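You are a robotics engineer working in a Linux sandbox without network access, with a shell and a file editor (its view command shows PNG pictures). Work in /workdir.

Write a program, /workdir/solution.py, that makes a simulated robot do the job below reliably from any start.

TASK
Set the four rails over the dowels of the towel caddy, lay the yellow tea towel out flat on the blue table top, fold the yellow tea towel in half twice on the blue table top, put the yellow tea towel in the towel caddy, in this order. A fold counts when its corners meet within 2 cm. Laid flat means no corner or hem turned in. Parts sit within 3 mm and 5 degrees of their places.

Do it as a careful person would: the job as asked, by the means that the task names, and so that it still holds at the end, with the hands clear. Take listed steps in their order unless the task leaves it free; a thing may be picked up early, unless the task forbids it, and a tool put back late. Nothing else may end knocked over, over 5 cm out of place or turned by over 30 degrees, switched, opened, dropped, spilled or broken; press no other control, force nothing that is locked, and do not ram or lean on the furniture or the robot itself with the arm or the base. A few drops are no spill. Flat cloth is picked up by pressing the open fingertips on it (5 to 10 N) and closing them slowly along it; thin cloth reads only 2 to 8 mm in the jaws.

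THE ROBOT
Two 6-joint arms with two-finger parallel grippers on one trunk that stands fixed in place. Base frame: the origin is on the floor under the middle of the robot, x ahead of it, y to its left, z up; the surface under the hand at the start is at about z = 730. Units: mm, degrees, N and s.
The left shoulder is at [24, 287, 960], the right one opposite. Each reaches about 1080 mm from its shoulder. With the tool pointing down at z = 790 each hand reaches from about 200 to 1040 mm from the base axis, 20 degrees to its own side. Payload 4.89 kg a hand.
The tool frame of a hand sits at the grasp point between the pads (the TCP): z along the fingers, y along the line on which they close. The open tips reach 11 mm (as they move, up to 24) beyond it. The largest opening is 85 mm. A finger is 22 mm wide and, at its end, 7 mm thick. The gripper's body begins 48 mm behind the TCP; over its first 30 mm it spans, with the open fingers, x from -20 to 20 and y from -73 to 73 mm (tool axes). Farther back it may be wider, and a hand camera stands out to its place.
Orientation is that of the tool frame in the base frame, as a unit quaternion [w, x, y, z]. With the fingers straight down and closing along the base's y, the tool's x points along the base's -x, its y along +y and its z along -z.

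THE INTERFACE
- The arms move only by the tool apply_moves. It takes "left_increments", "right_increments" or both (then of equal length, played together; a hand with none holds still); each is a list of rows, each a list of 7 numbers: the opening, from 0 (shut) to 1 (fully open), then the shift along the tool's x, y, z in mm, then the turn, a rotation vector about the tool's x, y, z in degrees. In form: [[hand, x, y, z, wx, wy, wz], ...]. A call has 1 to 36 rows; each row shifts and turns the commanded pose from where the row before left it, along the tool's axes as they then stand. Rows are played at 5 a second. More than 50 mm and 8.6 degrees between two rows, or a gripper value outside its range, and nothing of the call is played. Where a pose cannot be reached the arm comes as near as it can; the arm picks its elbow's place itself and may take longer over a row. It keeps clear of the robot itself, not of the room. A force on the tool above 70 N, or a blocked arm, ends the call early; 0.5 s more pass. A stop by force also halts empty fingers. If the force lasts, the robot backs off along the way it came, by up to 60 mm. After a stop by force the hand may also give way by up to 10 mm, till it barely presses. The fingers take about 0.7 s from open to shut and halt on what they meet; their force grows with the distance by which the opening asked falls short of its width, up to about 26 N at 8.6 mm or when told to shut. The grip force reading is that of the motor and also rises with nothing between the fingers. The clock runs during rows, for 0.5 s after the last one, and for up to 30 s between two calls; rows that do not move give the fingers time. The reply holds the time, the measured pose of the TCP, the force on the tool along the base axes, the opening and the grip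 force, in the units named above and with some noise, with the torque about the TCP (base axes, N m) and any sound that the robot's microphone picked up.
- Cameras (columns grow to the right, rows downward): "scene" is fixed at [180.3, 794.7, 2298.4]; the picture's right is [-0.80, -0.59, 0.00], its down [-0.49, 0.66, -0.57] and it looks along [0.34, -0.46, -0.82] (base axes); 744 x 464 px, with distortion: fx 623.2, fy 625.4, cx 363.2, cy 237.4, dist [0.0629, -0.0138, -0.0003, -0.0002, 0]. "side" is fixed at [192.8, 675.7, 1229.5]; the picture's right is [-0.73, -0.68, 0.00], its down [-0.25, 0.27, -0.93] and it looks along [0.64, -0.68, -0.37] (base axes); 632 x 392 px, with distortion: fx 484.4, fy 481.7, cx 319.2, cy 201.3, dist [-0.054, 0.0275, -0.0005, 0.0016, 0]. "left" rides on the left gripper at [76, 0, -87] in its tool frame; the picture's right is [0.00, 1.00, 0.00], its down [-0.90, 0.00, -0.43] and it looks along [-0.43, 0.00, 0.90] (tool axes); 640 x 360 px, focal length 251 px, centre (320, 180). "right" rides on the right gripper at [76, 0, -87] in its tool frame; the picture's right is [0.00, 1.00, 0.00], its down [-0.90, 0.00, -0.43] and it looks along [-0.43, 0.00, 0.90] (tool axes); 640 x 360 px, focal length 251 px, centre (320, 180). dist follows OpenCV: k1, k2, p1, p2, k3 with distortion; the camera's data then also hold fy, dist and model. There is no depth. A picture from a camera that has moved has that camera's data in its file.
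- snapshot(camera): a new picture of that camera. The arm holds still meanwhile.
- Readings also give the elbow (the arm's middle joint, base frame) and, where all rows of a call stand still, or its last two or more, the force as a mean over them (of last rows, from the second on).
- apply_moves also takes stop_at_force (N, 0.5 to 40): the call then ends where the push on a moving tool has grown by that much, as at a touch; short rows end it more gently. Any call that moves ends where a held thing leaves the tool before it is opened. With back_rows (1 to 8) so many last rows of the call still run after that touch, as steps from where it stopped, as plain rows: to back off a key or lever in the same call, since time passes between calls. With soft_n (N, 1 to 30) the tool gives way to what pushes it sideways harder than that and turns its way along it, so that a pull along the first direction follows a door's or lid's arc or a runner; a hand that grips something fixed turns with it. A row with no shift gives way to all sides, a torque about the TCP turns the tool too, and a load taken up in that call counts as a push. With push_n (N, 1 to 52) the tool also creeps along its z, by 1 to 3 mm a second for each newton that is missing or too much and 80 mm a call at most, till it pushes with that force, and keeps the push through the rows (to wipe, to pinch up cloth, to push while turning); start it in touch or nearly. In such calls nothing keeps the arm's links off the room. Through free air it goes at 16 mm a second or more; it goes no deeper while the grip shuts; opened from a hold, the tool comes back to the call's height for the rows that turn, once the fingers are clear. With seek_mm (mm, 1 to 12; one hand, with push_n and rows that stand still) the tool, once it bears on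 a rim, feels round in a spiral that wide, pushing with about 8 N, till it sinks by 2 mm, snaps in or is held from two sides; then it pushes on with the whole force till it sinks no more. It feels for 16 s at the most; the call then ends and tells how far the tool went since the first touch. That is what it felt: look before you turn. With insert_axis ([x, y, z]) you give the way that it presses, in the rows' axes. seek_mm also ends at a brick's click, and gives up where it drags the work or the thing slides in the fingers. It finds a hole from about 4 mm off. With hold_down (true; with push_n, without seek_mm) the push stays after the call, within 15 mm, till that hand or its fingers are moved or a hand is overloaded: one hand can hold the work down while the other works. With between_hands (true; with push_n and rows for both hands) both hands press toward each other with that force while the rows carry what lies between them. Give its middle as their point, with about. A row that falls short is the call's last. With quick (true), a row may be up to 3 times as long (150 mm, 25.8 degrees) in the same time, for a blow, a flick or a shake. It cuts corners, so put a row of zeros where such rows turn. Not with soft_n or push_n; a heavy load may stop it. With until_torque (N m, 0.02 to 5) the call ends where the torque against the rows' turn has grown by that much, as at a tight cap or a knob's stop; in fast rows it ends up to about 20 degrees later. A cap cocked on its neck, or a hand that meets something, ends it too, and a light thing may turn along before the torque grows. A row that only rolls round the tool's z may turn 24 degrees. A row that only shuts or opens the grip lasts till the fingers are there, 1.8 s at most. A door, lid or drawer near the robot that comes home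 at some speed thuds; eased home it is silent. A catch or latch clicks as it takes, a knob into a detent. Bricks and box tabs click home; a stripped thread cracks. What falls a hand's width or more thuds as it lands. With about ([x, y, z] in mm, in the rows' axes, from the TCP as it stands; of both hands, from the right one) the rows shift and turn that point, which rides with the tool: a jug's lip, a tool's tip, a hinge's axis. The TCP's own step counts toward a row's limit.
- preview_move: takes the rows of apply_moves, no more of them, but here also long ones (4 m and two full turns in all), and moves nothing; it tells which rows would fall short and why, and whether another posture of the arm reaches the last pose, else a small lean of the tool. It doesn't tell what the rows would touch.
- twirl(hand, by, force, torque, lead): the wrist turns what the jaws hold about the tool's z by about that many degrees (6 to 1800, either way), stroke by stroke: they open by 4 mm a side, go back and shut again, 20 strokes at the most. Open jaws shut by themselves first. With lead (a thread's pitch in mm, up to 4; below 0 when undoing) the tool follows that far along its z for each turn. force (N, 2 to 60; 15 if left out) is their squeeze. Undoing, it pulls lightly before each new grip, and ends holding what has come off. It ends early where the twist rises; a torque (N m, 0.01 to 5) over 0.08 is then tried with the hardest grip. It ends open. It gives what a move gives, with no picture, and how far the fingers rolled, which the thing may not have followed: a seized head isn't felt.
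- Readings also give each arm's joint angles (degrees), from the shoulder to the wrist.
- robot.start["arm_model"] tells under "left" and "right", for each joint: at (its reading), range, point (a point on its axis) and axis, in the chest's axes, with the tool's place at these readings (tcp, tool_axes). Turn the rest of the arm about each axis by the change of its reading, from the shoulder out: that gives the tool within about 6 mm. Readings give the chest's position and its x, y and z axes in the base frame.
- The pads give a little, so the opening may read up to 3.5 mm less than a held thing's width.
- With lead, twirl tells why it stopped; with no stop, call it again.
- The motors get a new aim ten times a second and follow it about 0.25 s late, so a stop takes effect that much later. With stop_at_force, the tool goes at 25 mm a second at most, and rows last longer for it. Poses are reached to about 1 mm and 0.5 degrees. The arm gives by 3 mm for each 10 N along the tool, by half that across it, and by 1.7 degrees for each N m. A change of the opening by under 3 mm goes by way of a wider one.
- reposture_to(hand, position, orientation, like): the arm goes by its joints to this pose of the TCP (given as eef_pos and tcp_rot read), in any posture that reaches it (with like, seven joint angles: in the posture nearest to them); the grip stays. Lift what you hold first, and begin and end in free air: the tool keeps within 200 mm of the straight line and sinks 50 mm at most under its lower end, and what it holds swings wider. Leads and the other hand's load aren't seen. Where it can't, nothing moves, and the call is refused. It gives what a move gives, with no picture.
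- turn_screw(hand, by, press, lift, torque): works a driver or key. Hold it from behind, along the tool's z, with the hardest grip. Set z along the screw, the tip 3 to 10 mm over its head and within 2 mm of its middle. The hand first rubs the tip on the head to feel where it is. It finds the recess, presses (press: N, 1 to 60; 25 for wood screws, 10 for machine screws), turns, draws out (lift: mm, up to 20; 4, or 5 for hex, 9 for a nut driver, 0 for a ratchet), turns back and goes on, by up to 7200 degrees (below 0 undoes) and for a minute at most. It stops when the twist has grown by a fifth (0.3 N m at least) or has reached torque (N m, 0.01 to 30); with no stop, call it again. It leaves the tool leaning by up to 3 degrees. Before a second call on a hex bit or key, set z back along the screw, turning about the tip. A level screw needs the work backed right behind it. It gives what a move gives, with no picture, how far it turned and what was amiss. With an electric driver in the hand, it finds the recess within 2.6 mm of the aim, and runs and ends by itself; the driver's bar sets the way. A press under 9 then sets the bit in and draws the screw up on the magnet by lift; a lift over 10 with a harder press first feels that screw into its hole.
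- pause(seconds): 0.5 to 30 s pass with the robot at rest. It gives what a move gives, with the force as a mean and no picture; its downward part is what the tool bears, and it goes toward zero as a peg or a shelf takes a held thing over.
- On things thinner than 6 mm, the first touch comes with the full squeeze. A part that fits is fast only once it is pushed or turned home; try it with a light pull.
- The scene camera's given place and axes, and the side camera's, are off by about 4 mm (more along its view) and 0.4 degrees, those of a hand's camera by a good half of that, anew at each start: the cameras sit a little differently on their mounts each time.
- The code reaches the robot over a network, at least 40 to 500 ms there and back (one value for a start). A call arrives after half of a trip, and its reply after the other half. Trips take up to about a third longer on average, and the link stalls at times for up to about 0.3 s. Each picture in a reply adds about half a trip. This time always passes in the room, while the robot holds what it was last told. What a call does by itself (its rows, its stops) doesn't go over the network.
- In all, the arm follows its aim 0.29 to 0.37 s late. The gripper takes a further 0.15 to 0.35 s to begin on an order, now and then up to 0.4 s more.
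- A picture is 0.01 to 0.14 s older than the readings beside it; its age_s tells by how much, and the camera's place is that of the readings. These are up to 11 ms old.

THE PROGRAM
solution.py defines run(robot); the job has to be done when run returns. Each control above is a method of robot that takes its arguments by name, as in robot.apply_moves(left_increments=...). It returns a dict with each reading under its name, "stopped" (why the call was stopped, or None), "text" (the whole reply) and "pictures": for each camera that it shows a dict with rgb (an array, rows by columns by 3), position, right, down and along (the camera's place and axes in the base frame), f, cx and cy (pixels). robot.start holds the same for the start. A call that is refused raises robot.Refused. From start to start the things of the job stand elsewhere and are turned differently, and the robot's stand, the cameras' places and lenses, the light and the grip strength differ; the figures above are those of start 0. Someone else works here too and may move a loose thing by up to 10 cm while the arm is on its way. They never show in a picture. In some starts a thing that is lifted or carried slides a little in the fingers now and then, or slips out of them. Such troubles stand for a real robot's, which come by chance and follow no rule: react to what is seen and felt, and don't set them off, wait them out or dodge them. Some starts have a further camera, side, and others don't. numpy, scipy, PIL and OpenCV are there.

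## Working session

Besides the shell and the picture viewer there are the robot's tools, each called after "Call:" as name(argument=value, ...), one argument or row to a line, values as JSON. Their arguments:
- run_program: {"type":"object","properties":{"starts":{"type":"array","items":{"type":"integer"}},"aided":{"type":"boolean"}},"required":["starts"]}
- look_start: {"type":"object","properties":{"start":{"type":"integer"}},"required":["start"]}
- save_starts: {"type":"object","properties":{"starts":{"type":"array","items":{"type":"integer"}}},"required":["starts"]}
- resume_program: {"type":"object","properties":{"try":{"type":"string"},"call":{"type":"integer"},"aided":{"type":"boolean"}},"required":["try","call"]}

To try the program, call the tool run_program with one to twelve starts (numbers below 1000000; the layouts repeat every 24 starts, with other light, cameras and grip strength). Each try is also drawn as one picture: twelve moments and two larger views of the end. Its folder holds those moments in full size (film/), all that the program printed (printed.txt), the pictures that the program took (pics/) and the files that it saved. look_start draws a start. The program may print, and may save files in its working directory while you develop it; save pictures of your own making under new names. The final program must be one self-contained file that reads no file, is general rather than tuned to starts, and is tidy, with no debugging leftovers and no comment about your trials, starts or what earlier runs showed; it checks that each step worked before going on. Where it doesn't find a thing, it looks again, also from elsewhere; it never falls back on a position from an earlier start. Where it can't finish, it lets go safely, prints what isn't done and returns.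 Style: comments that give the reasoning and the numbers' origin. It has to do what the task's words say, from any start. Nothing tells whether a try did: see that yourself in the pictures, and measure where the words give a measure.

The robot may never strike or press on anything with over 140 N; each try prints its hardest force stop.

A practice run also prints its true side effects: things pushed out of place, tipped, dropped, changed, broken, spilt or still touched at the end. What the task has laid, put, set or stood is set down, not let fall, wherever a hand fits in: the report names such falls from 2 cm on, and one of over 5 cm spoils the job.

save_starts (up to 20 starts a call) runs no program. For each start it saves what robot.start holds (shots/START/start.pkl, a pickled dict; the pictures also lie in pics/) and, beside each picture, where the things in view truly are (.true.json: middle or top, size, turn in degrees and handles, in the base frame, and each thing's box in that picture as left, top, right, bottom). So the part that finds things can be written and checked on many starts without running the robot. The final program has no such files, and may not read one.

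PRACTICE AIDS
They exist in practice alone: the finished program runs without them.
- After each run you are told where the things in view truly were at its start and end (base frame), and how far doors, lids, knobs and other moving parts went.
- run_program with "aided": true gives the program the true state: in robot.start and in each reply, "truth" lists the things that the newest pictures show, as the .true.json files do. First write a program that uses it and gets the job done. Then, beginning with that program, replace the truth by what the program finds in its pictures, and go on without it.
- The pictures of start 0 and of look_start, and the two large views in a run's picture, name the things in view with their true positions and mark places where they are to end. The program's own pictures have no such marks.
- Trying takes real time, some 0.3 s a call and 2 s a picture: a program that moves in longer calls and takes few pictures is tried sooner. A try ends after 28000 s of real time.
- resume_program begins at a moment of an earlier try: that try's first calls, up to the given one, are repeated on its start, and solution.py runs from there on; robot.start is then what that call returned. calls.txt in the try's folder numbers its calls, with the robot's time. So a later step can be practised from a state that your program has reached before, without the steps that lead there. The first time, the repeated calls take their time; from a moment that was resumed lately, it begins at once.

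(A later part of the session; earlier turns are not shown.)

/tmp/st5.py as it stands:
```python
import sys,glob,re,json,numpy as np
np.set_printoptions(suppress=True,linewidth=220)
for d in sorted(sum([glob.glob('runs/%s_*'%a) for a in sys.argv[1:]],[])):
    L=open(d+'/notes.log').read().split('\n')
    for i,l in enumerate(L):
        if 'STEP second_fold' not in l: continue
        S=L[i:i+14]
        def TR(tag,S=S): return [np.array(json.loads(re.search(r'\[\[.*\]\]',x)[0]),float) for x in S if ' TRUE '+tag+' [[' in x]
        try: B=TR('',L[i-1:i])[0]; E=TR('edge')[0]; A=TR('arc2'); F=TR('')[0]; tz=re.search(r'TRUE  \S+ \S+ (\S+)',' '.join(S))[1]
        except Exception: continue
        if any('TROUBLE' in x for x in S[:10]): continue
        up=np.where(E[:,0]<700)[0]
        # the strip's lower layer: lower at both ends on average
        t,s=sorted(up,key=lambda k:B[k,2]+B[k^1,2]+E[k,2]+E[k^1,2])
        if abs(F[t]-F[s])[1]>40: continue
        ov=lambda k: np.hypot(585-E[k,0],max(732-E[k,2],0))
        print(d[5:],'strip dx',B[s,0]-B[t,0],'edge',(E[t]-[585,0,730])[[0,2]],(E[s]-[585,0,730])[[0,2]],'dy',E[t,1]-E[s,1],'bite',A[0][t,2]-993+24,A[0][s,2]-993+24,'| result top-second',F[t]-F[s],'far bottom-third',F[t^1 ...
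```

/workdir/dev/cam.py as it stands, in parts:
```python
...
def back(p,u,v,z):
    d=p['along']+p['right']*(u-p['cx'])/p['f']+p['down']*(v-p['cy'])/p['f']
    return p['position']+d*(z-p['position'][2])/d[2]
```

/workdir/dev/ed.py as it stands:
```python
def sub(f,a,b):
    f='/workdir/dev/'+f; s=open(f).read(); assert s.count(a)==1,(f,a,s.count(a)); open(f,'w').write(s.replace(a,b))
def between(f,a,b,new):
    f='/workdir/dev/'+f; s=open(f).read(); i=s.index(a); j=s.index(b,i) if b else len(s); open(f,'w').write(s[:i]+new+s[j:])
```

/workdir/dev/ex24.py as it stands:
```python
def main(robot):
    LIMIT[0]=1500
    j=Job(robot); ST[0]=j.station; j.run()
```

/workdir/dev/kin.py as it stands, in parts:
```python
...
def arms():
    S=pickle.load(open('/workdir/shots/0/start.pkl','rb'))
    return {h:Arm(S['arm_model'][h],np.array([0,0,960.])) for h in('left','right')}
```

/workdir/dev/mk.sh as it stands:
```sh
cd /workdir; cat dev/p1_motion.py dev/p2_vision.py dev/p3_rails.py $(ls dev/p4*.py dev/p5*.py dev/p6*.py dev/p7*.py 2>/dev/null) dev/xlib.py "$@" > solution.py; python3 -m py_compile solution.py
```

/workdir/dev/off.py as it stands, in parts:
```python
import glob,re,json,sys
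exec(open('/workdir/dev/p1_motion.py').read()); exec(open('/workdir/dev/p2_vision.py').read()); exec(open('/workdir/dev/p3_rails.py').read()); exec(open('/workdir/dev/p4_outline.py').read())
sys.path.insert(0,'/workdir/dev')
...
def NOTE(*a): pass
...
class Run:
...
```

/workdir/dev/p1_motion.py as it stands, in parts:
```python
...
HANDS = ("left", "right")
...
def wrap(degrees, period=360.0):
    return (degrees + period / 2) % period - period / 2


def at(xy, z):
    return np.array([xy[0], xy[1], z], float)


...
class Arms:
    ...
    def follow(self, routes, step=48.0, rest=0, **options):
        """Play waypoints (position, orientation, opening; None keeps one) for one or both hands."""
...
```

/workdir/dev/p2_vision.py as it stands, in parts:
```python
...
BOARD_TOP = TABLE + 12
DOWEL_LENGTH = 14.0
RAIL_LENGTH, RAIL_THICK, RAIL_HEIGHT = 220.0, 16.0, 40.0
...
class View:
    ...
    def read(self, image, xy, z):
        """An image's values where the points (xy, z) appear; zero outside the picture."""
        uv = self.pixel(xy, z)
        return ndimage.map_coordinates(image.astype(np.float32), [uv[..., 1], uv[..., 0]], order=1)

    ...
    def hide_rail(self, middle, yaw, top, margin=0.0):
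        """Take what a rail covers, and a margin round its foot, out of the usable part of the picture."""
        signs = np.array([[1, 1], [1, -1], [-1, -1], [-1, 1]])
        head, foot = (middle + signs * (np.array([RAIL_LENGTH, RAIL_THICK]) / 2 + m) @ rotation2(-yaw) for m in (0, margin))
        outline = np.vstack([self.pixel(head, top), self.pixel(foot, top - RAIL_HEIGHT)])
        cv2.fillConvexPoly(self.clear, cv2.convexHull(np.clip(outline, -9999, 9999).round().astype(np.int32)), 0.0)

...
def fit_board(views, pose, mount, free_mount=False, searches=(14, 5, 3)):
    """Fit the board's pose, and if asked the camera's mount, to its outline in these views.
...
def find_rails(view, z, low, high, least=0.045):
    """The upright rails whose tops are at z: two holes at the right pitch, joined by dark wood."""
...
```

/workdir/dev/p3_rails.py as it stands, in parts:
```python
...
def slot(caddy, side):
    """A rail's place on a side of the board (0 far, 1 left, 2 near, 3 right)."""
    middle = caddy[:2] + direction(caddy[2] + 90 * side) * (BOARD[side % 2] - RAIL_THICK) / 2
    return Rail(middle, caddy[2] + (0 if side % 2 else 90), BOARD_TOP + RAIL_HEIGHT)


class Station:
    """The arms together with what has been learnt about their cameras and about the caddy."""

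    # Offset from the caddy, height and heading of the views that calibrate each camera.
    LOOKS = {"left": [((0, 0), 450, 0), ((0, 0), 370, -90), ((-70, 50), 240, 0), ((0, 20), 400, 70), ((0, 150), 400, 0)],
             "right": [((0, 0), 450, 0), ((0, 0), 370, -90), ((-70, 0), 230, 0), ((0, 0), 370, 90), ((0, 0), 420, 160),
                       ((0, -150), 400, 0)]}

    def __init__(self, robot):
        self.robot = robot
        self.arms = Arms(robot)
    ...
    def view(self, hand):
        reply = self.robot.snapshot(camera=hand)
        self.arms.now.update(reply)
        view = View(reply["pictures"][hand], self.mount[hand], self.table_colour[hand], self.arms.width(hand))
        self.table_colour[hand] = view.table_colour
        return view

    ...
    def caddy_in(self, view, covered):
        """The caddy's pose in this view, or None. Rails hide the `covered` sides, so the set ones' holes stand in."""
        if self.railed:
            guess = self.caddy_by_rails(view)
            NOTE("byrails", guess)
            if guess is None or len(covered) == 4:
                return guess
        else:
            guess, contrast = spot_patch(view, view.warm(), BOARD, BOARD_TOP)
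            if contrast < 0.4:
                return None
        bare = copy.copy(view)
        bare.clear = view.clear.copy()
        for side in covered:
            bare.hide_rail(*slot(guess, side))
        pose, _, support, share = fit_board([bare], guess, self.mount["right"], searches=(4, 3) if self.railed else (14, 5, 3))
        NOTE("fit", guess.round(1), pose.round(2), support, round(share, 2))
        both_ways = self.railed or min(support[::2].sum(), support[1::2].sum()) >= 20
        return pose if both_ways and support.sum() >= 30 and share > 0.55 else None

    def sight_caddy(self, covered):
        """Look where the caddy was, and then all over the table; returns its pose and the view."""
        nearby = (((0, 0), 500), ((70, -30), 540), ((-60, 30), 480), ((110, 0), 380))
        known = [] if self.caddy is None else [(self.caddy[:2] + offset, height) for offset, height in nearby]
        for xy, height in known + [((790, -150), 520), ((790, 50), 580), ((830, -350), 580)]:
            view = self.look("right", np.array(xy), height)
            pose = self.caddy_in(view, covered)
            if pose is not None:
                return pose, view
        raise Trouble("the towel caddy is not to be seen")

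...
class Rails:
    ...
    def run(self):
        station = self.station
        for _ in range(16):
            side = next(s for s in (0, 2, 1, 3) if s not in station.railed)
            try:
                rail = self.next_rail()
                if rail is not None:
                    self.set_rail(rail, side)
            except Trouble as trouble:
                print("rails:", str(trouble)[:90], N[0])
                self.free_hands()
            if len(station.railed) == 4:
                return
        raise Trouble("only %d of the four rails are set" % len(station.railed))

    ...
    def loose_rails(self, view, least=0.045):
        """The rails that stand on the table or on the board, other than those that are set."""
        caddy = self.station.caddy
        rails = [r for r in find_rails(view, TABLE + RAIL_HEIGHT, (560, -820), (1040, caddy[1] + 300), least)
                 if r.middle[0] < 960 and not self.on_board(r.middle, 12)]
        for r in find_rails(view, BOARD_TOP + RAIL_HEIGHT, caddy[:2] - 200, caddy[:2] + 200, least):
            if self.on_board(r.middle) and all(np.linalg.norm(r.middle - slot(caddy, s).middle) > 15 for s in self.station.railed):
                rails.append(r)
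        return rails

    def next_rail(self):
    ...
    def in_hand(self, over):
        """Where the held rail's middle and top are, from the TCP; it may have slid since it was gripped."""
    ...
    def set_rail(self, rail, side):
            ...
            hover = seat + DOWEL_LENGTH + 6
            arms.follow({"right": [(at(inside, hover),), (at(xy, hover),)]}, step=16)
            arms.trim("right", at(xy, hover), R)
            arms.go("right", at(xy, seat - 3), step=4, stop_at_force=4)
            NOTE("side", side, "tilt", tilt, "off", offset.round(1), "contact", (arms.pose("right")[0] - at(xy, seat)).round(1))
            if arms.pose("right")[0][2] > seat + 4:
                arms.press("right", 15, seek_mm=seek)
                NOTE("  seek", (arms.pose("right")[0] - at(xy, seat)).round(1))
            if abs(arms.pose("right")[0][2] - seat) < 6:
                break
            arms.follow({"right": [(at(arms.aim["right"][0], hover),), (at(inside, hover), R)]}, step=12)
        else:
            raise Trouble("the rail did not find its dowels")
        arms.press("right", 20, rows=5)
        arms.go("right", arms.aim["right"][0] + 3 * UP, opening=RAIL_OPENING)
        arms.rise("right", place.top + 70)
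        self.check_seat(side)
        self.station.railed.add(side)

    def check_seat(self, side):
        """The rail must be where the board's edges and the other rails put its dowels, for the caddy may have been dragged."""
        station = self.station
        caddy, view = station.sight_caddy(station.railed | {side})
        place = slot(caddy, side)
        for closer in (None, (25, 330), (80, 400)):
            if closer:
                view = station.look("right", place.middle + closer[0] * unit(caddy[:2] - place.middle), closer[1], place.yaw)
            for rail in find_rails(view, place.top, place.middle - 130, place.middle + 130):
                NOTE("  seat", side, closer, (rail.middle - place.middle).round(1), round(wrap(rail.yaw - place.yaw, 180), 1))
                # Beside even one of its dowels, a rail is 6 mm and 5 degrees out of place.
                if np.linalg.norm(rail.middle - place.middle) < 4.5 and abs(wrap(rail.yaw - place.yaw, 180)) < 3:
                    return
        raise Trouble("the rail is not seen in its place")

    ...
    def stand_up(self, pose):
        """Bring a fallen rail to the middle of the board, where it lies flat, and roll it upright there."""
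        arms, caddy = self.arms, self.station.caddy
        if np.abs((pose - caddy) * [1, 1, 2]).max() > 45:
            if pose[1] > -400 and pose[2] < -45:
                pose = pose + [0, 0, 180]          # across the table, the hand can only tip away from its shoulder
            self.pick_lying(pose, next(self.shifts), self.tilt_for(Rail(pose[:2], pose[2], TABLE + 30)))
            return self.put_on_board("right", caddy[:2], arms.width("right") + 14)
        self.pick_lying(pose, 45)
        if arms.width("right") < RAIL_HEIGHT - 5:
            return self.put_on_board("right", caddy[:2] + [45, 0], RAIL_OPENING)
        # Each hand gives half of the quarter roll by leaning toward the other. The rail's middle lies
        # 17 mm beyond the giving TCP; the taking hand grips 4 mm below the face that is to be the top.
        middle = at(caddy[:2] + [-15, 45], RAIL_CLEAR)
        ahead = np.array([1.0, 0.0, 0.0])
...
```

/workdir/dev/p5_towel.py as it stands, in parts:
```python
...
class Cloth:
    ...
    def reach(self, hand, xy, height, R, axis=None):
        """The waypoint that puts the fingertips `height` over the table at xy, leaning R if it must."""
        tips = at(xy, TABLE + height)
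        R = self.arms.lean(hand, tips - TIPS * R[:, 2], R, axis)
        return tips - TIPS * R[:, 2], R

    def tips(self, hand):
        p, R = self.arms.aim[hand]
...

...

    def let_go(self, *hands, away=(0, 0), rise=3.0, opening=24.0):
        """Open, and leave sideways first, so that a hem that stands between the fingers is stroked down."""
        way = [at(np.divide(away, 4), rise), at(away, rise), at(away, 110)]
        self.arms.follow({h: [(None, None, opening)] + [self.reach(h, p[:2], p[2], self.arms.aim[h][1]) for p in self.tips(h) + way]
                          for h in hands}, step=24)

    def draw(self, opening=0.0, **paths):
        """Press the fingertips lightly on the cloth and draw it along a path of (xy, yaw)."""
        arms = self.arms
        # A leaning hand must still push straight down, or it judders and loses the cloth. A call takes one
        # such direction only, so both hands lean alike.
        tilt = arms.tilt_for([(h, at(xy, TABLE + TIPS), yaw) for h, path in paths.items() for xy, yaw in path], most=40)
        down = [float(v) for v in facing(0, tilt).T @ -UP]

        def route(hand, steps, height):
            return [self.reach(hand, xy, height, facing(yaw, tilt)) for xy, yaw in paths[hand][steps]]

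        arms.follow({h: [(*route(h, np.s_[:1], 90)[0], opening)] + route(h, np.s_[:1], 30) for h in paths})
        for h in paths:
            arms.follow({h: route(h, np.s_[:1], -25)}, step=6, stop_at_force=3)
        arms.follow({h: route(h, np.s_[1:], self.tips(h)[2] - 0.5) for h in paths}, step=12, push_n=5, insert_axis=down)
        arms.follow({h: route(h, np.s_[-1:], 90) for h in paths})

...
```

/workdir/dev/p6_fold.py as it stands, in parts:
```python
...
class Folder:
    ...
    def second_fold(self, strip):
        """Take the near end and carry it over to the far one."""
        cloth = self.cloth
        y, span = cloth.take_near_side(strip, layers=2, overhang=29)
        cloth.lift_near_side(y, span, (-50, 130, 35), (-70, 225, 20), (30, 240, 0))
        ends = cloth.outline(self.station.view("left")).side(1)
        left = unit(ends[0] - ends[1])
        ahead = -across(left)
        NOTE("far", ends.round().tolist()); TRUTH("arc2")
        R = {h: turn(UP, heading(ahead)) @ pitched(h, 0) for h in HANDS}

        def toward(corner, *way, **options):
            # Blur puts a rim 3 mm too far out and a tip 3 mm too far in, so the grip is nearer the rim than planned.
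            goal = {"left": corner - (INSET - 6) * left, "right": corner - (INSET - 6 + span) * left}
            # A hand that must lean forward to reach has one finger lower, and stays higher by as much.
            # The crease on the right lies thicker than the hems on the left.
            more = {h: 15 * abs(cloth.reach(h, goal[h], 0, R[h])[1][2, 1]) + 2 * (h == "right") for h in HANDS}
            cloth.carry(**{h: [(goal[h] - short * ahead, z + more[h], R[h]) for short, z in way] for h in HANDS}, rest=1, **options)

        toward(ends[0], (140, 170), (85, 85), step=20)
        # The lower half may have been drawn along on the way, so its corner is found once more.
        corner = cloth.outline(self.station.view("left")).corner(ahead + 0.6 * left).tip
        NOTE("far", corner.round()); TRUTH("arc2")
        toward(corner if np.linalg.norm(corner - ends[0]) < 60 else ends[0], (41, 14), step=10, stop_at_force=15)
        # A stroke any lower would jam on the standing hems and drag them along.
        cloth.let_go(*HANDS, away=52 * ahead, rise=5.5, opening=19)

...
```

```bash
cd /workdir; python3 /tmp/st2.py 062 | cut -c1-200; python3 /tmp/st5.py 062; python3 /tmp/sd.py 062
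```

```text
062_start100 over [26. 25.] tip-low [ 6. -1.] rim-up 3.5 res [13. -5.] lowmoved [17.5  0.5] up-tip [24.5 -3.5] far 1050.0
062_start101 over [26. 25.] tip-low [4. 0.] rim-up 1.5 res [ 6.5 -3. ] lowmoved [9.  2.5] up-tip [11.5 -0.5] far 1054.0
062_start102 over [25. 27.] tip-low [2. 1.] rim-up 3.5 res [-6.   1.5] lowmoved [ 1. -1.] up-tip [-7.  -0.5] far 1048.0
062_start104 over [29. 30.] tip-low [4.5 0. ] rim-up 0.0 res [12.5  4.5] lowmoved [12. -3.] up-tip [20.   1.5] far 1046.5
062_start105 over [27. 28.] tip-low [8. 2.] rim-up 1.0 res [ 0.  -0.5] lowmoved [0.  3.5] up-tip [-8.  1.] far 1047.5
062_start106 over [25. 26.] tip-low [4.5 3.5] rim-up 2.5 res [5.5 8.5] lowmoved [33.5 -0.5] up-tip [34.5  4.5] far 1052.5
062_start107 over [28. 25.] tip-low [0.5 1. ] rim-up 2.5 res [-6.5  1.5] lowmoved [-2.5  2. ] up-tip [-9.5  2.5] far 1053.5
062_start109 over [30. 30.] tip-low [5. 0.] rim-up 1.5 res [14.  -0.5] lowmoved [5.  2.5] up-tip [14.  2.] far 1047.0
062_start81 over [25. 27.] tip-low [5.  0.5] rim-up -0.5 res [4.  7.5] lowmoved [35. -3.] up-tip [34.  4.] far 1051.0
062_start82 over [29. 13.] tip-low [ 3.  -1.5] rim-up 5.5 res [-0.5 -3.5] lowmoved [-0.5 -2. ] up-tip [-4. -4.] far 1052.5
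[  26.3    4.2    0.6    2.1    4.2    1.1   11.     0.2   11.     0.7 1050.2]
[ 2.3  2.   1.4  1.7  7.1  4.3 13.   2.3 16.4  2.7  2.7]
[ 0.43  0.55 -0.28 -0.34  1.   -0.07  0.4  -0.04  0.69 -0.01 -0.34]
062_start100 strip dx -2.0 edge [-21. -11.] [-24.  -9.] dy -1.0 bite 20.0 21.0 | result top-second [ 1. -5.  7.] far bottom-third 11.0 topz 756.0
062_start101 strip dx -2.0 edge [-22.  -9.] [-24.  -7.] dy -1.0 bite 18.0 20.0 | result top-second [-1. -9.  1.] far bottom-third 8.0 topz 757.0
062_start102 strip dx 4.0 edge [-15. -21.] [-22. -10.] dy 1.0 bite 23.0 20.0 | result top-second [0. 1. 8.] far bottom-third 8.0 topz 748.0
062_start104 strip dx 0.0 edge [-19. -21.] [-26. -11.] dy -2.0 bite 25.0 29.0 | result top-second [-8. -3. 10.] far bottom-third 5.0 topz 753.0
062_start105 strip dx 1.0 edge [-19. -18.] [-25.  -8.] dy -2.0 bite 22.0 23.0 | result top-second [-2. -4.  4.] far bottom-third 12.0 topz 751.0
062_start106 strip dx 0.0 edge [-22. -11.] [-23.  -9.] dy 1.0 bite 22.0 23.0 | result top-second [-3.  1.  2.] far bottom-third 10.0 topz 746.0
062_start107 strip dx 3.0 edge [-23. -14.] [-23.  -8.] dy -1.0 bite 17.0 16.0 | result top-second [-1. -1.  6.] far bottom-third 2.0 topz 747.0
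062_start109 strip dx 0.0 edge [-22. -19.] [-24. -16.] dy -1.0 bite 25.0 26.0 | result top-second [ 0. -2.  5.] far bottom-third 8.0 topz 756.0
062_start81 strip dx 1.0 edge [-22. -14.] [-22. -10.] dy -1.0 bite 25.0 24.0 | result top-second [-2.  0.  3.] far bottom-third 8.0 topz 746.0
062_start82 strip dx 16.0 edge [-25. -13.] [-13.  -1.] dy -5.0 bite 23.0 12.0 | result top-second [ 2. -2.  2.] far bottom-third -3.0 topz 747.0
062_start100 gap 21 21 23 xspread 21.0 | fold [75.5 75.5] swung [76. 74.] caddy [96.5 92. ] sum [32.5 26. ] 
062_start101 gap 14 12 13 xspread 12.0 | fold [77.  75.5] swung [76.  76.5] caddy [63.  67.5] sum [-1.  4.] 
062_start102 gap 14 13 9 xspread 2.0 | fold [63.  65.5] swung [71. 70.] caddy [75.5 76. ] sum [6.5 6. ] 
062_start104 gap 20 20 25 xspread 24.0 | fold [71. 68.] swung [77.5 74. ] caddy [84.5 83. ] sum [22. 17.] 
062_start105 gap 22 22 15 xspread 4.0 | fold [79. 77.] swung [82.5 76. ] caddy [62.5 64. ] sum [5. 0.] 
062_start106 gap 15 14 20 xspread 12.0 | fold [77.5 77.5] swung [78.  75.5] caddy [62.5 77. ] sum [ 0.5 12.5] 
062_start107 gap 11 12 6 xspread 2.0 | fold [64. 64.] swung [70.5 65. ] caddy [76.5 77.5] sum [7.  2.5] 
062_start109 gap 18 18 20 xspread 20.0 | fold [77.  74.5] swung [77. 75.] caddy [79. 78.] sum [16. 13.] 
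062_start81 gap 12 11 16 xspread 13.0 | fold [78. 77.] swung [77.5 75.5] caddy [72.5 73. ] sum [10.   8.5] 
062_start82 gap 14 14 12 xspread 5.0 | fold [77.  78.5] swung [77.5 78. ] caddy [64.5 63.5] sum [2.  1.5] 
```

```bash
cd /workdir; head -60 runs/062_start103/notes.log | cut -c1-170
```

```text
[4] fit [ 784. -128.    0.] [ 781.48 -128.2    -0.14] [  0  17 103 137] 0.54
[6] fit [ 784. -128.    0.] [ 781.94 -127.7    -0.25] [102  99   0   0] 0.67
[18] CAL left [ 784.38 -125.3     0.03] [ 0.32 -0.8   3.91 -0.06 -0.12  0.15] [413 489 175 537] 1.0
[22] fit [ 784. -128.    0.] [ 781.47 -126.29   -0.28] [  0 137 103   0] 0.5
[24] fit [ 784. -128.    0.] [ 782.67 -127.62   -0.13] [103  44   0  87] 0.84
[36] CAL right [ 784.48 -125.44    0.04] [-1.23 -0.39  5.04 -0.04  0.35 -0.1 ] [474 746 412 731] 1.0
[38] fit [ 784. -128.    0.] [ 784.49 -125.86    0.06] [103 137 103 137] 1.0
[38] standing 4 views 1
[47] slide -0.0
[53] side 0 tilt 15 off [-0.  -0.2] contact [-0.2 -0.1 20.4]
[54]   seek [-0.8  0.5 17.1]
[56] slide -17.4
[62] side 0 tilt 15 off [ 0.  -0.9] contact [-0.1  0.  -3.2]
[67] fit [ 744. -128.    0.] [ 744.01 -129.52    0.58] [  0 129   0 129] 1.0
[69] fit [ 800. -128.    0.] [ 800.01 -129.      0.6 ] [ 0 69  0 67] 0.99
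[71] fit [ 740. -132.    0.] [ 738.87 -129.09    0.58] [  4 137  92 133] 1.0
[71]   seat 0 None [37.7  3.3] -0.7
[79] fit [ 744. -128.    0.] [ 739.23 -129.35    0.57] [103 129   0 130] 1.0
[79] standing 4 views 1
[87] slide -0.0
[89] side 0 tilt 15 off [ 0.  -0.6] contact [0.5 0.4 0. ]
[94] fit [ 764. -128.    0.] [ 764.01 -129.      0.56] [  0 127   0 125] 1.0
[96] fit [ 756. -128.    0.] [ 738.17 -129.38    0.59] [  3 112   0 112] 0.99
[98] fit [ 768. -132.    0.] [ 767.98 -128.75    0.59] [  0 124   0 119] 1.0
[100] fit [ 756. -128.    0.] [ 756.01 -129.36    0.57] [ 0 82  0 84] 1.0
[102] fit [ 756. -132.    0.] [ 755.98 -129.34    0.58] [  0 130   0 129] 0.99
[104] fit [ 784. -128.    0.] [ 784.01 -129.26    0.78] [ 0 76  0 69] 0.97
[106] fit [ 752. -128.    0.] [ 738.45 -129.38    0.56] [  4 106   0 109] 1.0
[110] fit [ 764. -128.    0.] [ 751.86 -128.99    0.56] [  3 132   0 132] 0.99
[112] fit [ 756. -128.    0.] [ 748.46 -129.31    0.58] [ 23 112   0 113] 0.94
[112] standing 4 views 1
[125] fit [ 764. -128.    0.] [ 762.72 -129.09    0.57] [  7 127   0 127] 1.0
[127] fit [ 756. -128.    0.] [ 749.12 -129.63    0.57] [ 28 110   0 109] 0.95
[127] standing 4 views 1
[144] fit [ 740. -128.    0.] [ 738.63 -129.42    0.57] [103 137  97 137] 0.99
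[144] standing 4 views 1
[153] slide -1.0
[155] side 0 tilt 0 off [-0.   0.3] contact [ 0.8 -0.4  0.1]
[160] fit [ 764. -128.    0.] [ 764.01 -129.14    0.52] [  0 126   0 126] 1.0
[162] fit [ 756. -128.    0.] [ 737.41 -129.44    0.53] [  4 111   0 111] 0.99
[164] fit [ 768. -132.    0.] [ 767.99 -128.99    0.54] [  0 124   0 124] 1.0
[166] fit [ 756. -128.    0.] [ 756.01 -129.4     0.55] [ 0 82  0 82] 1.0
[168] fit [ 756. -132.    0.] [ 755.99 -129.32    0.54] [  0 130   0 129] 1.0
[170] fit [ 792. -104.  -90.] [ 790.85 -103.92  -94.79] [ 0 16  0  0] 0.73
[172] fit [ 752. -128.    0.] [ 738.03 -129.47    0.57] [  5 104   0 107] 1.0
[176] fit [ 764. -128.    0.] [ 749.87 -129.22    0.54] [  2 133   0 132] 1.0
[178] fit [ 756. -128.    0.] [ 755.84 -129.31    0.54] [ 52 115   0 113] 0.98
[178] standing 4 views 1
[186] slide -0.5
[189] side 0 tilt 0 off [-0.  0.] contact [ 1.3  0.1 -2.4]
[194] fit [ 776. -128.    0.] [ 776.01 -129.14    0.5 ] [  0 118   0 118] 1.0
[196] fit [ 768. -128.    0.] [ 768.01 -128.95    0.57] [ 0 93  0 92] 1.0
[198] fit [ 732. -132.    0.] [ 734.66 -129.3     0.55] [  3 137  89 133] 1.0
[198]   seat 0 None [ 0.2 -1.4] -11.5
[206] fit [ 776. -128.    0.] [ 774.69 -129.01    0.53] [ 54 119   0 117] 0.99
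[206] standing 4 views 1
[212] UNCONFIRMED Rail(middle=array([ 900.54406053, -128.52191529]), yaw=np.float64(-89.5285945091041), top=782.0)
[212] bars [ 904.         -128.          -90.            0.82999998]
[214] fallen [ 904. -128.  -90.] [ 900. -136.  -90.] 0.67
[218] lying [ 901.4 -135.   765.9] 16.0
```

```bash
cd /workdir; sed -n '/RAILS/,$p' runs/062_start108/notes.log | grep -vE "TRUE|tip " | cut -c1-150 | head -120; grep -E "far \[ *[0-9]" runs/062_start81/notes.log | tail -1
```

```text
[124] RAILS 196.7
[126] byrails [785.47600644 -23.15756817   0.38308055]
[130] top 584 100 748
[132] SEEN box [751. 416.] 85.0 [231. 221.] area 0.21 slack 58.6 bl 44.7 xmin 639 hem [168, 136, 197, 166] 16
[137] pinch left [755. 333.] 1 3.5
[145] took right 1.3
[155] took left 1.2
[158] stretch 600 567.0 [ 1.2 -2.5  0.4] [0.1 2.9 0.2] [1.2, 1.6]
[164] flap slant -0.95 left [681. 507.] 430 -14
[169] pinch left [712. 499.] -104 2.5
[172] stretch 500 428.0 [ 0.4 -2.4  0.3] [0.7 2.4 0.1] [2.5, 1.8]
[180] SEEN box [775. 336.] 89.8 [518. 313.] area 0.75 slack 70.3 bl 13.9 xmin 618 hem [485, 487, 304, 252] 32
[185] pinch left [654. 567.] 29 0.0
[190] pinch left [654. 567.] 29 2.0
[202] took right 1.4
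[216] took left 0.2
[224] took left 1.9
[227] stretch 600 558.0 [-0.2 -2.4 -0.9] [-0.3  2.1 -0.3] [1.9, 1.4]
[229] TROUBLE stopped in row 35 (right hand): the held thing left the tool; the commanded pose is now the measured one
[245] took right 1.7
[259] took left 2.1
[262] stretch 600 546.0 [ 0.7 -2.1  0.1] [ 0.7  2.3 -0.3] [2.1, 1.7]
[268] flap slant 0.04 right [776. 321.] 362 27
[273] pinch left [888. 628.] -90 3.1
[276] TROUBLE right hand out of reach, approached as far as the arm can: row 3 (row 3: joint 3 at its end (1 is at the shoul
[286] SEEN box [811. 377.] 90.0 [586. 230.] area 0.39 slack 163.2 bl 30.8 xmin 696 hem [581, 429, 277, 56] 33
[291] pinch left [896. 165.] 12 2.1
[303] took right 2.3
[316] took left 2.1
[332] took right 2.8
[345] took left 1.2
[347] TROUBLE two opposite corners were not found
[366] took right 0.0
[380] took right 1.8
[393] took left 1.2
[396] stretch 600 536.0 [-0.3 -2.3 -1.2] [0.6 2.  0.2] [1.2, 1.8]
[402] flap slant 0.82 right [717. 246.] 471 16
[407] pinch left [939. 621.] -90 2.4
[413] pinch right [748. 254.] -74 1.3
[414] TROUBLE stopped in row 11 (right hand): the held thing left the tool; the commanded pose is now the measured one
[425] SEEN box [805. 362.] 150.7 [270. 218.] area 0.23 slack 89.1 bl 31.0 xmin 644 hem [55, 140, 272, 238] 6
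[430] pinch left [833. 429.] -32 2.3
[447] took right 1.7
[460] took left 1.6
[463] stretch 600 545.0 [ 0.3 -2.8  0.2] [0.2 2.6 0.1] [2.2, 1.7]
[469] flap slant 1.0 right [663. 316.] 417 2
[474] pinch left [908. 622.] -90 2.4
[480] pinch right [695. 317.] -88 1.4
[483] TROUBLE stopped in row 8 (right hand): the held thing left the tool; the commanded pose is now the measured one
[496] took right 2.9
[510] took left 1.6
[511] TROUBLE stopped in row 17 (left hand): the held thing left the tool; the commanded pose is now the measured one
[522] SEEN box [749. 369.] 10.8 [250. 196.] area 0.2 slack 49.3 bl 43.2 xmin 620 hem [176, 133, 209, 180] 27
[527] pinch left [707. 303.] -33 2.5
[542] took right 2.0
[555] took left 1.4
[558] stretch 600 556.0 [ 0.6 -1.9 -0.7] [ 0.6  1.4 -0.1] [1.4, 2.0]
[564] flap slant -0.87 left [654. 508.] 444 -17
[569] pinch left [685. 499.] -107 2.4
[572] stretch 500 437.0 [-0.4 -2.4  0.1] [0.5 2.  0. ] [2.4, 2.0]
[580] SEEN box [760. 397.] 95.8 [539. 311.] area 0.78 slack 53.7 bl 17.1 xmin 591 hem [477, 488, 294, 278] 19
[587] ends {'left': 628, 'right': 139}
[591] overhang 1 6 [1.9, 1.4] [array([ 0.8,  0.5, -1.2]), array([0.8, 0.9, 0.2])]
[599] SEEN box [726. 391.] 88.8 [497. 324.] area 0.84 slack 26.4 bl 10.4 xmin 569 hem [488, 492, 311, 291] 10
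[608] SEEN box [777. 389.] 90.2 [499. 366.] area 0.99 slack 22.0 bl 12.7 xmin 594 hem [483, 486, 347, 360] 10
[615] ends {'left': 641, 'right': 146}
[619] overhang 1 6 [1.7, 2.1] [array([0.4, 0.8, 0.3]), array([1.3, 0.2, 4.3])]
[627] SEEN box [717. 388.] 89.6 [499. 287.] area 0.77 slack 15.5 bl 9.7 xmin 573 hem [488, 489, 285, 269] 10
[636] SEEN box [793. 385.] 87.8 [506. 329.] area 0.87 slack 26.8 bl 13.5 xmin 633 hem [484, 492, 327, 296] 9
[643] ends {'left': 633, 'right': 136}
[647] overhang 1 6 [1.6, 1.7] [array([ 0. , -1. , -0.8]), array([-0.3,  0. , -0.6])]
[655] SEEN box [726. 387.] 90.4 [495. 303.] area 0.82 slack 11.1 bl 8.4 xmin 573 hem [489, 485, 300, 293] 10
[664] SEEN box [779. 389.] 90.2 [500. 364.] area 1.0 slack 13.6 bl 4.4 xmin 597 hem [486, 495, 351, 359] 9
[664] FLAT 1377.0
[664] STEP first_fold
[669] pinch left [785. 622.] -90 2.5
[674] pinch right [783. 159.] -90 2.5
[676] stretch 488.5051605233119 478.0 [ 0.  -1.3 -0.4] [0.1 1.9 0.4] [2.5, 2.5]
[682] SEEN box [709. 390.] 89.2 [511. 184.] area 0.52 slack 11.9 bl 9.2 xmin 617 hem [504, 492, 177, 165] 6
[691] SEEN box [848. 287.] 1.5 [506. 186.] area 0.51 slack 16.4 bl 9.2 xmin 593 hem [165, 162, 498, 501] 3
[691] STEP second_fold
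[697] ends {'left': 370, 'right': 195}
[701] overhang 2 6 [2.6, 3.1] [array([ 0.9, -0.8,  6.1]), array([ 0.1, -0.2,  0.3])]
[703] far [[866.0, 348.0], [869.0, 171.0]]
[705] far [864. 351.]
[710] END
[295] far [868. 276.]
```

```bash
cd /workdir; sed -i 's/^V=.*/V=(41,14,[[(0,0,19)],[(13,3,40)],[(16,0,40)],[(33,0,40)],[(0,90,40)]])/' dev/ex30.py; sh dev/mk.sh dev/ex30.py
```

```text
(no output)
```

Call:
resume_program(
  try="062_start81",
  call=295,
  aided=true,
)

```text
start 81: the program ran to its end; ended at 659 s after 19 calls; force stops 0; side effects: none; picture: runs/063_start81/film.png
truly, at the start (base frame, mm): caddy rail middle [724.0, -273.0, 750.0], turned 0.0 degrees; caddy rail middle [777.0, -321.0, 750.0], turned -1.0 degrees; caddy rail middle [723.0, -540.0, 750.0], turned 4.0 degrees; caddy rail middle [719.0, -452.0, 750.0], turned -3.0 degrees; yellow tea towel middle [803.0, 351.0, 754.0], its own corners [[843.0, 431.0, 760.0], [879.0, 283.0, 731.0], [827.0, 301.0, 798.0], [779.0, 454.0, 731.0]], 21% lying open; blue table top top [860.0, 10.0, 730.0], turned -90.0 degrees; towel caddy top [785.0, -125.0, 742.0], turned -90.0 degrees; towel caddy middle [785.0, -125.0, 743.0], turned -90.0 degrees
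truly, at the end (base frame, mm): caddy rail middle [937.0, -125.0, 762.0], turned 90.0 degrees; caddy rail middle [637.0, -124.0, 762.0], turned 90.0 degrees; caddy rail middle [786.0, -241.0, 762.0], turned 0.0 degrees; caddy rail middle [788.0, -9.0, 762.0], turned 0.0 degrees; yellow tea towel middle [747.0, 194.0, 733.0], its own corners [[862.0, 283.0, 735.0], [860.0, 275.0, 733.0], [868.0, 277.0, 731.0], [860.0, 282.0, 737.0]], 26% lying open; blue table top top [860.0, 10.0, 730.0], turned -90.0 degrees; towel caddy top [787.0, -125.0, 742.0], turned -90.0 degrees; towel caddy middle [787.0, -125.0, 743.0], turned -90.0 degrees; caddy leaflet middle [1044.0, -180.0, 870.0], turned -90.0 degrees
down up [[-41.0, 3.0, 37.0], [-42.0, 2.0, 38.0]] low [[-8.0, -3.0, 4.0], [0.0, 0.0, 1.0]] top 773.0
leg up [[-37.0, 1.0, 41.0], [-39.0, -2.0, 43.0]] low [[-8.0, -3.0, 5.0], [0.0, 0.0, 1.0]] top 774.0
leg up [[-6.0, 6.0, 5.0], [-8.0, 5.0, 7.0]] low [[-8.0, -2.0, 3.0], [0.0, 0.0, 1.0]] top 746.0
leg up [[-6.0, 6.0, 5.0], [-8.0, 5.0, 7.0]] low [[-8.0, -2.0, 3.0], [0.0, 0.0, 1.0]] top 746.0
leg up [[-6.0, 6.0, 5.0], [-8.0, 5.0, 7.0]] low [[-8.0, -2.0, 3.0], [0.0, 0.0, 1.0]] top 746.0
leg up [[-6.0, 6.0, 5.0], [-8.0, 5.0, 7.0]] low [[-8.0, -2.0, 3.0], [0.0, 0.0, 1.0]] top 746.0
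```

```bash
cd /workdir; cp dev/p3_rails.py dev/old/p3_062.py; python3 - <<'EOF'
exec(open('dev/ed.py').read())
between('p5_towel.py','    def let_go(self','    def draw(self','''    def let_go(self, *hands, away=(0, 0), rise=3.0, opening=24.0, wider=0.0):
        """Open, and leave sideways first, so that a hem that stands between the fingers is stroked down.

        A long hem would jam between them and be dragged along. It gets room to fall if the jaws open
        `wider` on the first part of the way, where the rear finger no longer pushes the cloth back.
        """
        start = {h: self.tips(h) for h in hands}

        def to(hand, share, up):
            return self.reach(hand, start[hand][:2] + np.multiply(away, share), start[hand][2] + up, self.arms.aim[hand][1])

        self.arms.follow({h: [(None, None, opening), (*to(h, 0.22, rise), opening + wider)] for h in hands}, step=24, rest=int(wider > 0))
        self.arms.follow({h: [to(h, 1, rise), to(h, 1, 110)] for h in hands}, step=24)

''')
sub('p6_fold.py','''        # A stroke any lower would jam on the standing hems and drag them along.
        cloth.let_go(*HANDS, away=52 * ahead, rise=5.5, opening=19)''','''        cloth.let_go(*HANDS, away=60 * ahead, opening=19, wider=22)''')
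f='p3_rails.py'
sub(f,'''

class Station:''','''

def sits_in(rail, place):
    """Beside even one of its dowels, a rail is 6 mm and 5 degrees out of place."""
    return np.linalg.norm(rail.middle - place.middle) < 4.5 and abs(wrap(rail.yaw - place.yaw, 180)) < 3


def handy_yaw(xy, yaw):
    """Of a rail's two headings, the one for the right hand: across the table it can only tip away from its shoulder."""
    return yaw + 180 if xy[1] > -400 and yaw < -45 else yaw


class Station:''')
between(f,'''        bare = copy.copy(view)
        bare.clear''','    def sight_caddy','''        bare = copy.copy(view)
        bare.clear = view.clear.copy()
        # A loose rail on the board must not be taken for an edge either.
        loose = [] if self.railed else find_rails(view, BOARD_TOP + RAIL_HEIGHT, guess[:2] - 220, guess[:2] + 220)
        for rail in loose + [slot(guess, side) for side in covered]:
            bare.hide_rail(*rail)
        for searches in [(4, 3)] if self.railed else [(14, 5, 3), (34, 10, 3)]:
            pose, _, support, share = fit_board([bare], guess, self.mount["right"], searches=searches)
            NOTE("fit", guess.round(1), pose.round(2), support, round(share, 2))
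            both_ways = self.railed or min(support[::2].sum(), support[1::2].sum()) >= 40
            if both_ways and support.sum() >= 30 and share > 0.55:
                return pose
        return None

''')
sub(f,'''                if rail is not None:
                    self.set_rail(rail, side)
''','''                if rail is not None and not sits_in(rail, slot(station.caddy, side)):
                    self.set_rail(rail, side)
                if rail is not None:
                    self.check_seat(side)
                    station.railed.add(side)
''')
sub(f,'''        self.check_seat(side)
        self.station.railed.add(side)

    def check_seat''','''
    def check_seat''')
sub(f,'''                # Beside even one of its dowels, a rail is 6 mm and 5 degrees out of place.
                if np.linalg.norm(rail.middle - place.middle) < 4.5 and abs(wrap(rail.yaw - place.yaw, 180)) < 3:
''','''                if sits_in(rail, place):
''')
sub(f,'''                rails.append(r)
        return rails
''','''                rails.append(r)
        return [r._replace(yaw=handy_yaw(r.middle, r.yaw)) for r in rails]
''')
sub(f,'''            if pose[1] > -400 and pose[2] < -45:
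                pose = pose + [0, 0, 180]          # across the table, the hand can only tip away from its shoulder
''','''            pose = np.r_[pose[:2], handy_yaw(pose[:2], pose[2])]
''')
sub(f,'''            if abs(arms.pose("right")[0][2] - seat) < 6:
                break
            arms.follow({"right": [(at(arms.aim["right"][0], hover),), (at(inside, hover), R)]}, step=12)
''','''            z = arms.pose("right")[0][2]
            # A rail that has slid down in the fingers meanwhile is home with the hand still higher up.
            if abs(z - seat) < 6 or abs(z - place.top - self.in_hand(over)[1]) < 6:
                break
            clear = max(z + DOWEL_LENGTH + 6, hover)
            arms.follow({"right": [(at(arms.aim["right"][0], clear),), (at(inside, clear), R)]}, step=12)
''')
EOF
cat > /tmp/t103.py <<'EOF'
exec(open('/workdir/dev/off.py').read())
r=Run('/workdir/runs/062_start103'); st=Station.__new__(Station); st.mount=r.mount; st.railed=set()
for c,cov in ((67,{0}),(69,{0}),(71,{0}),(79,set()),(94,{0}),(96,{0}),(98,{0}),(110,set()),(112,set()),(125,set()),(127,set()),(160,{0}),(176,set()),(178,set()),(194,{0}),(206,set())):
    v=r.view(c); p=st.caddy_in(v,cov); print(c,cov,None if p is None else p.round(1),[(q.middle.round().tolist(),round(q.yaw)) for q in find_rails(v,782,(560,-300),(1000,50)) if q.middle[1]>-250])
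EOF
python3 /tmp/t103.py
```

```text
67 {0} None [([929.0, -126.0], 90)]
69 {0} None [([930.0, -127.0], 90)]
71 {0} [ 738.8 -129.1    0.6] [([927.0, -124.0], 90)]
79 set() [ 739.2 -129.3    0.6] [([928.0, -126.0], 90)]
94 {0} [ 739.2 -129.2    0.5] [([890.0, -127.0], -89)]
96 {0} None [([889.0, -127.0], -89)]
98 {0} [ 739.9 -129.     0.6] [([890.0, -127.0], -89)]
110 set() [ 739.3 -129.1    0.5] [([889.0, -127.0], -89)]
112 set() None [([890.0, -127.0], -89)]
125 set() [ 739.  -129.3    0.5] [([889.0, -128.0], -89)]
127 set() None [([889.0, -129.0], -90)]
160 {0} [ 738.3 -129.4    0.5] [([889.0, -129.0], -89)]
176 set() [ 738.5 -129.3    0.5] [([889.0, -128.0], -89)]
178 set() None [([888.0, -129.0], -89)]
194 {0} None [([901.0, -129.0], -90)]
206 set() None [([900.0, -129.0], -90)]
```

```bash
cd /workdir; sed -i 's/LIMIT\[0\]=1500/LIMIT[0]=1300/' dev/ex24.py; sh dev/mk.sh dev/ex24.py; python3 -c "import ast;ast.parse(open('solution.py').read())"
```

```text
(no output)
```

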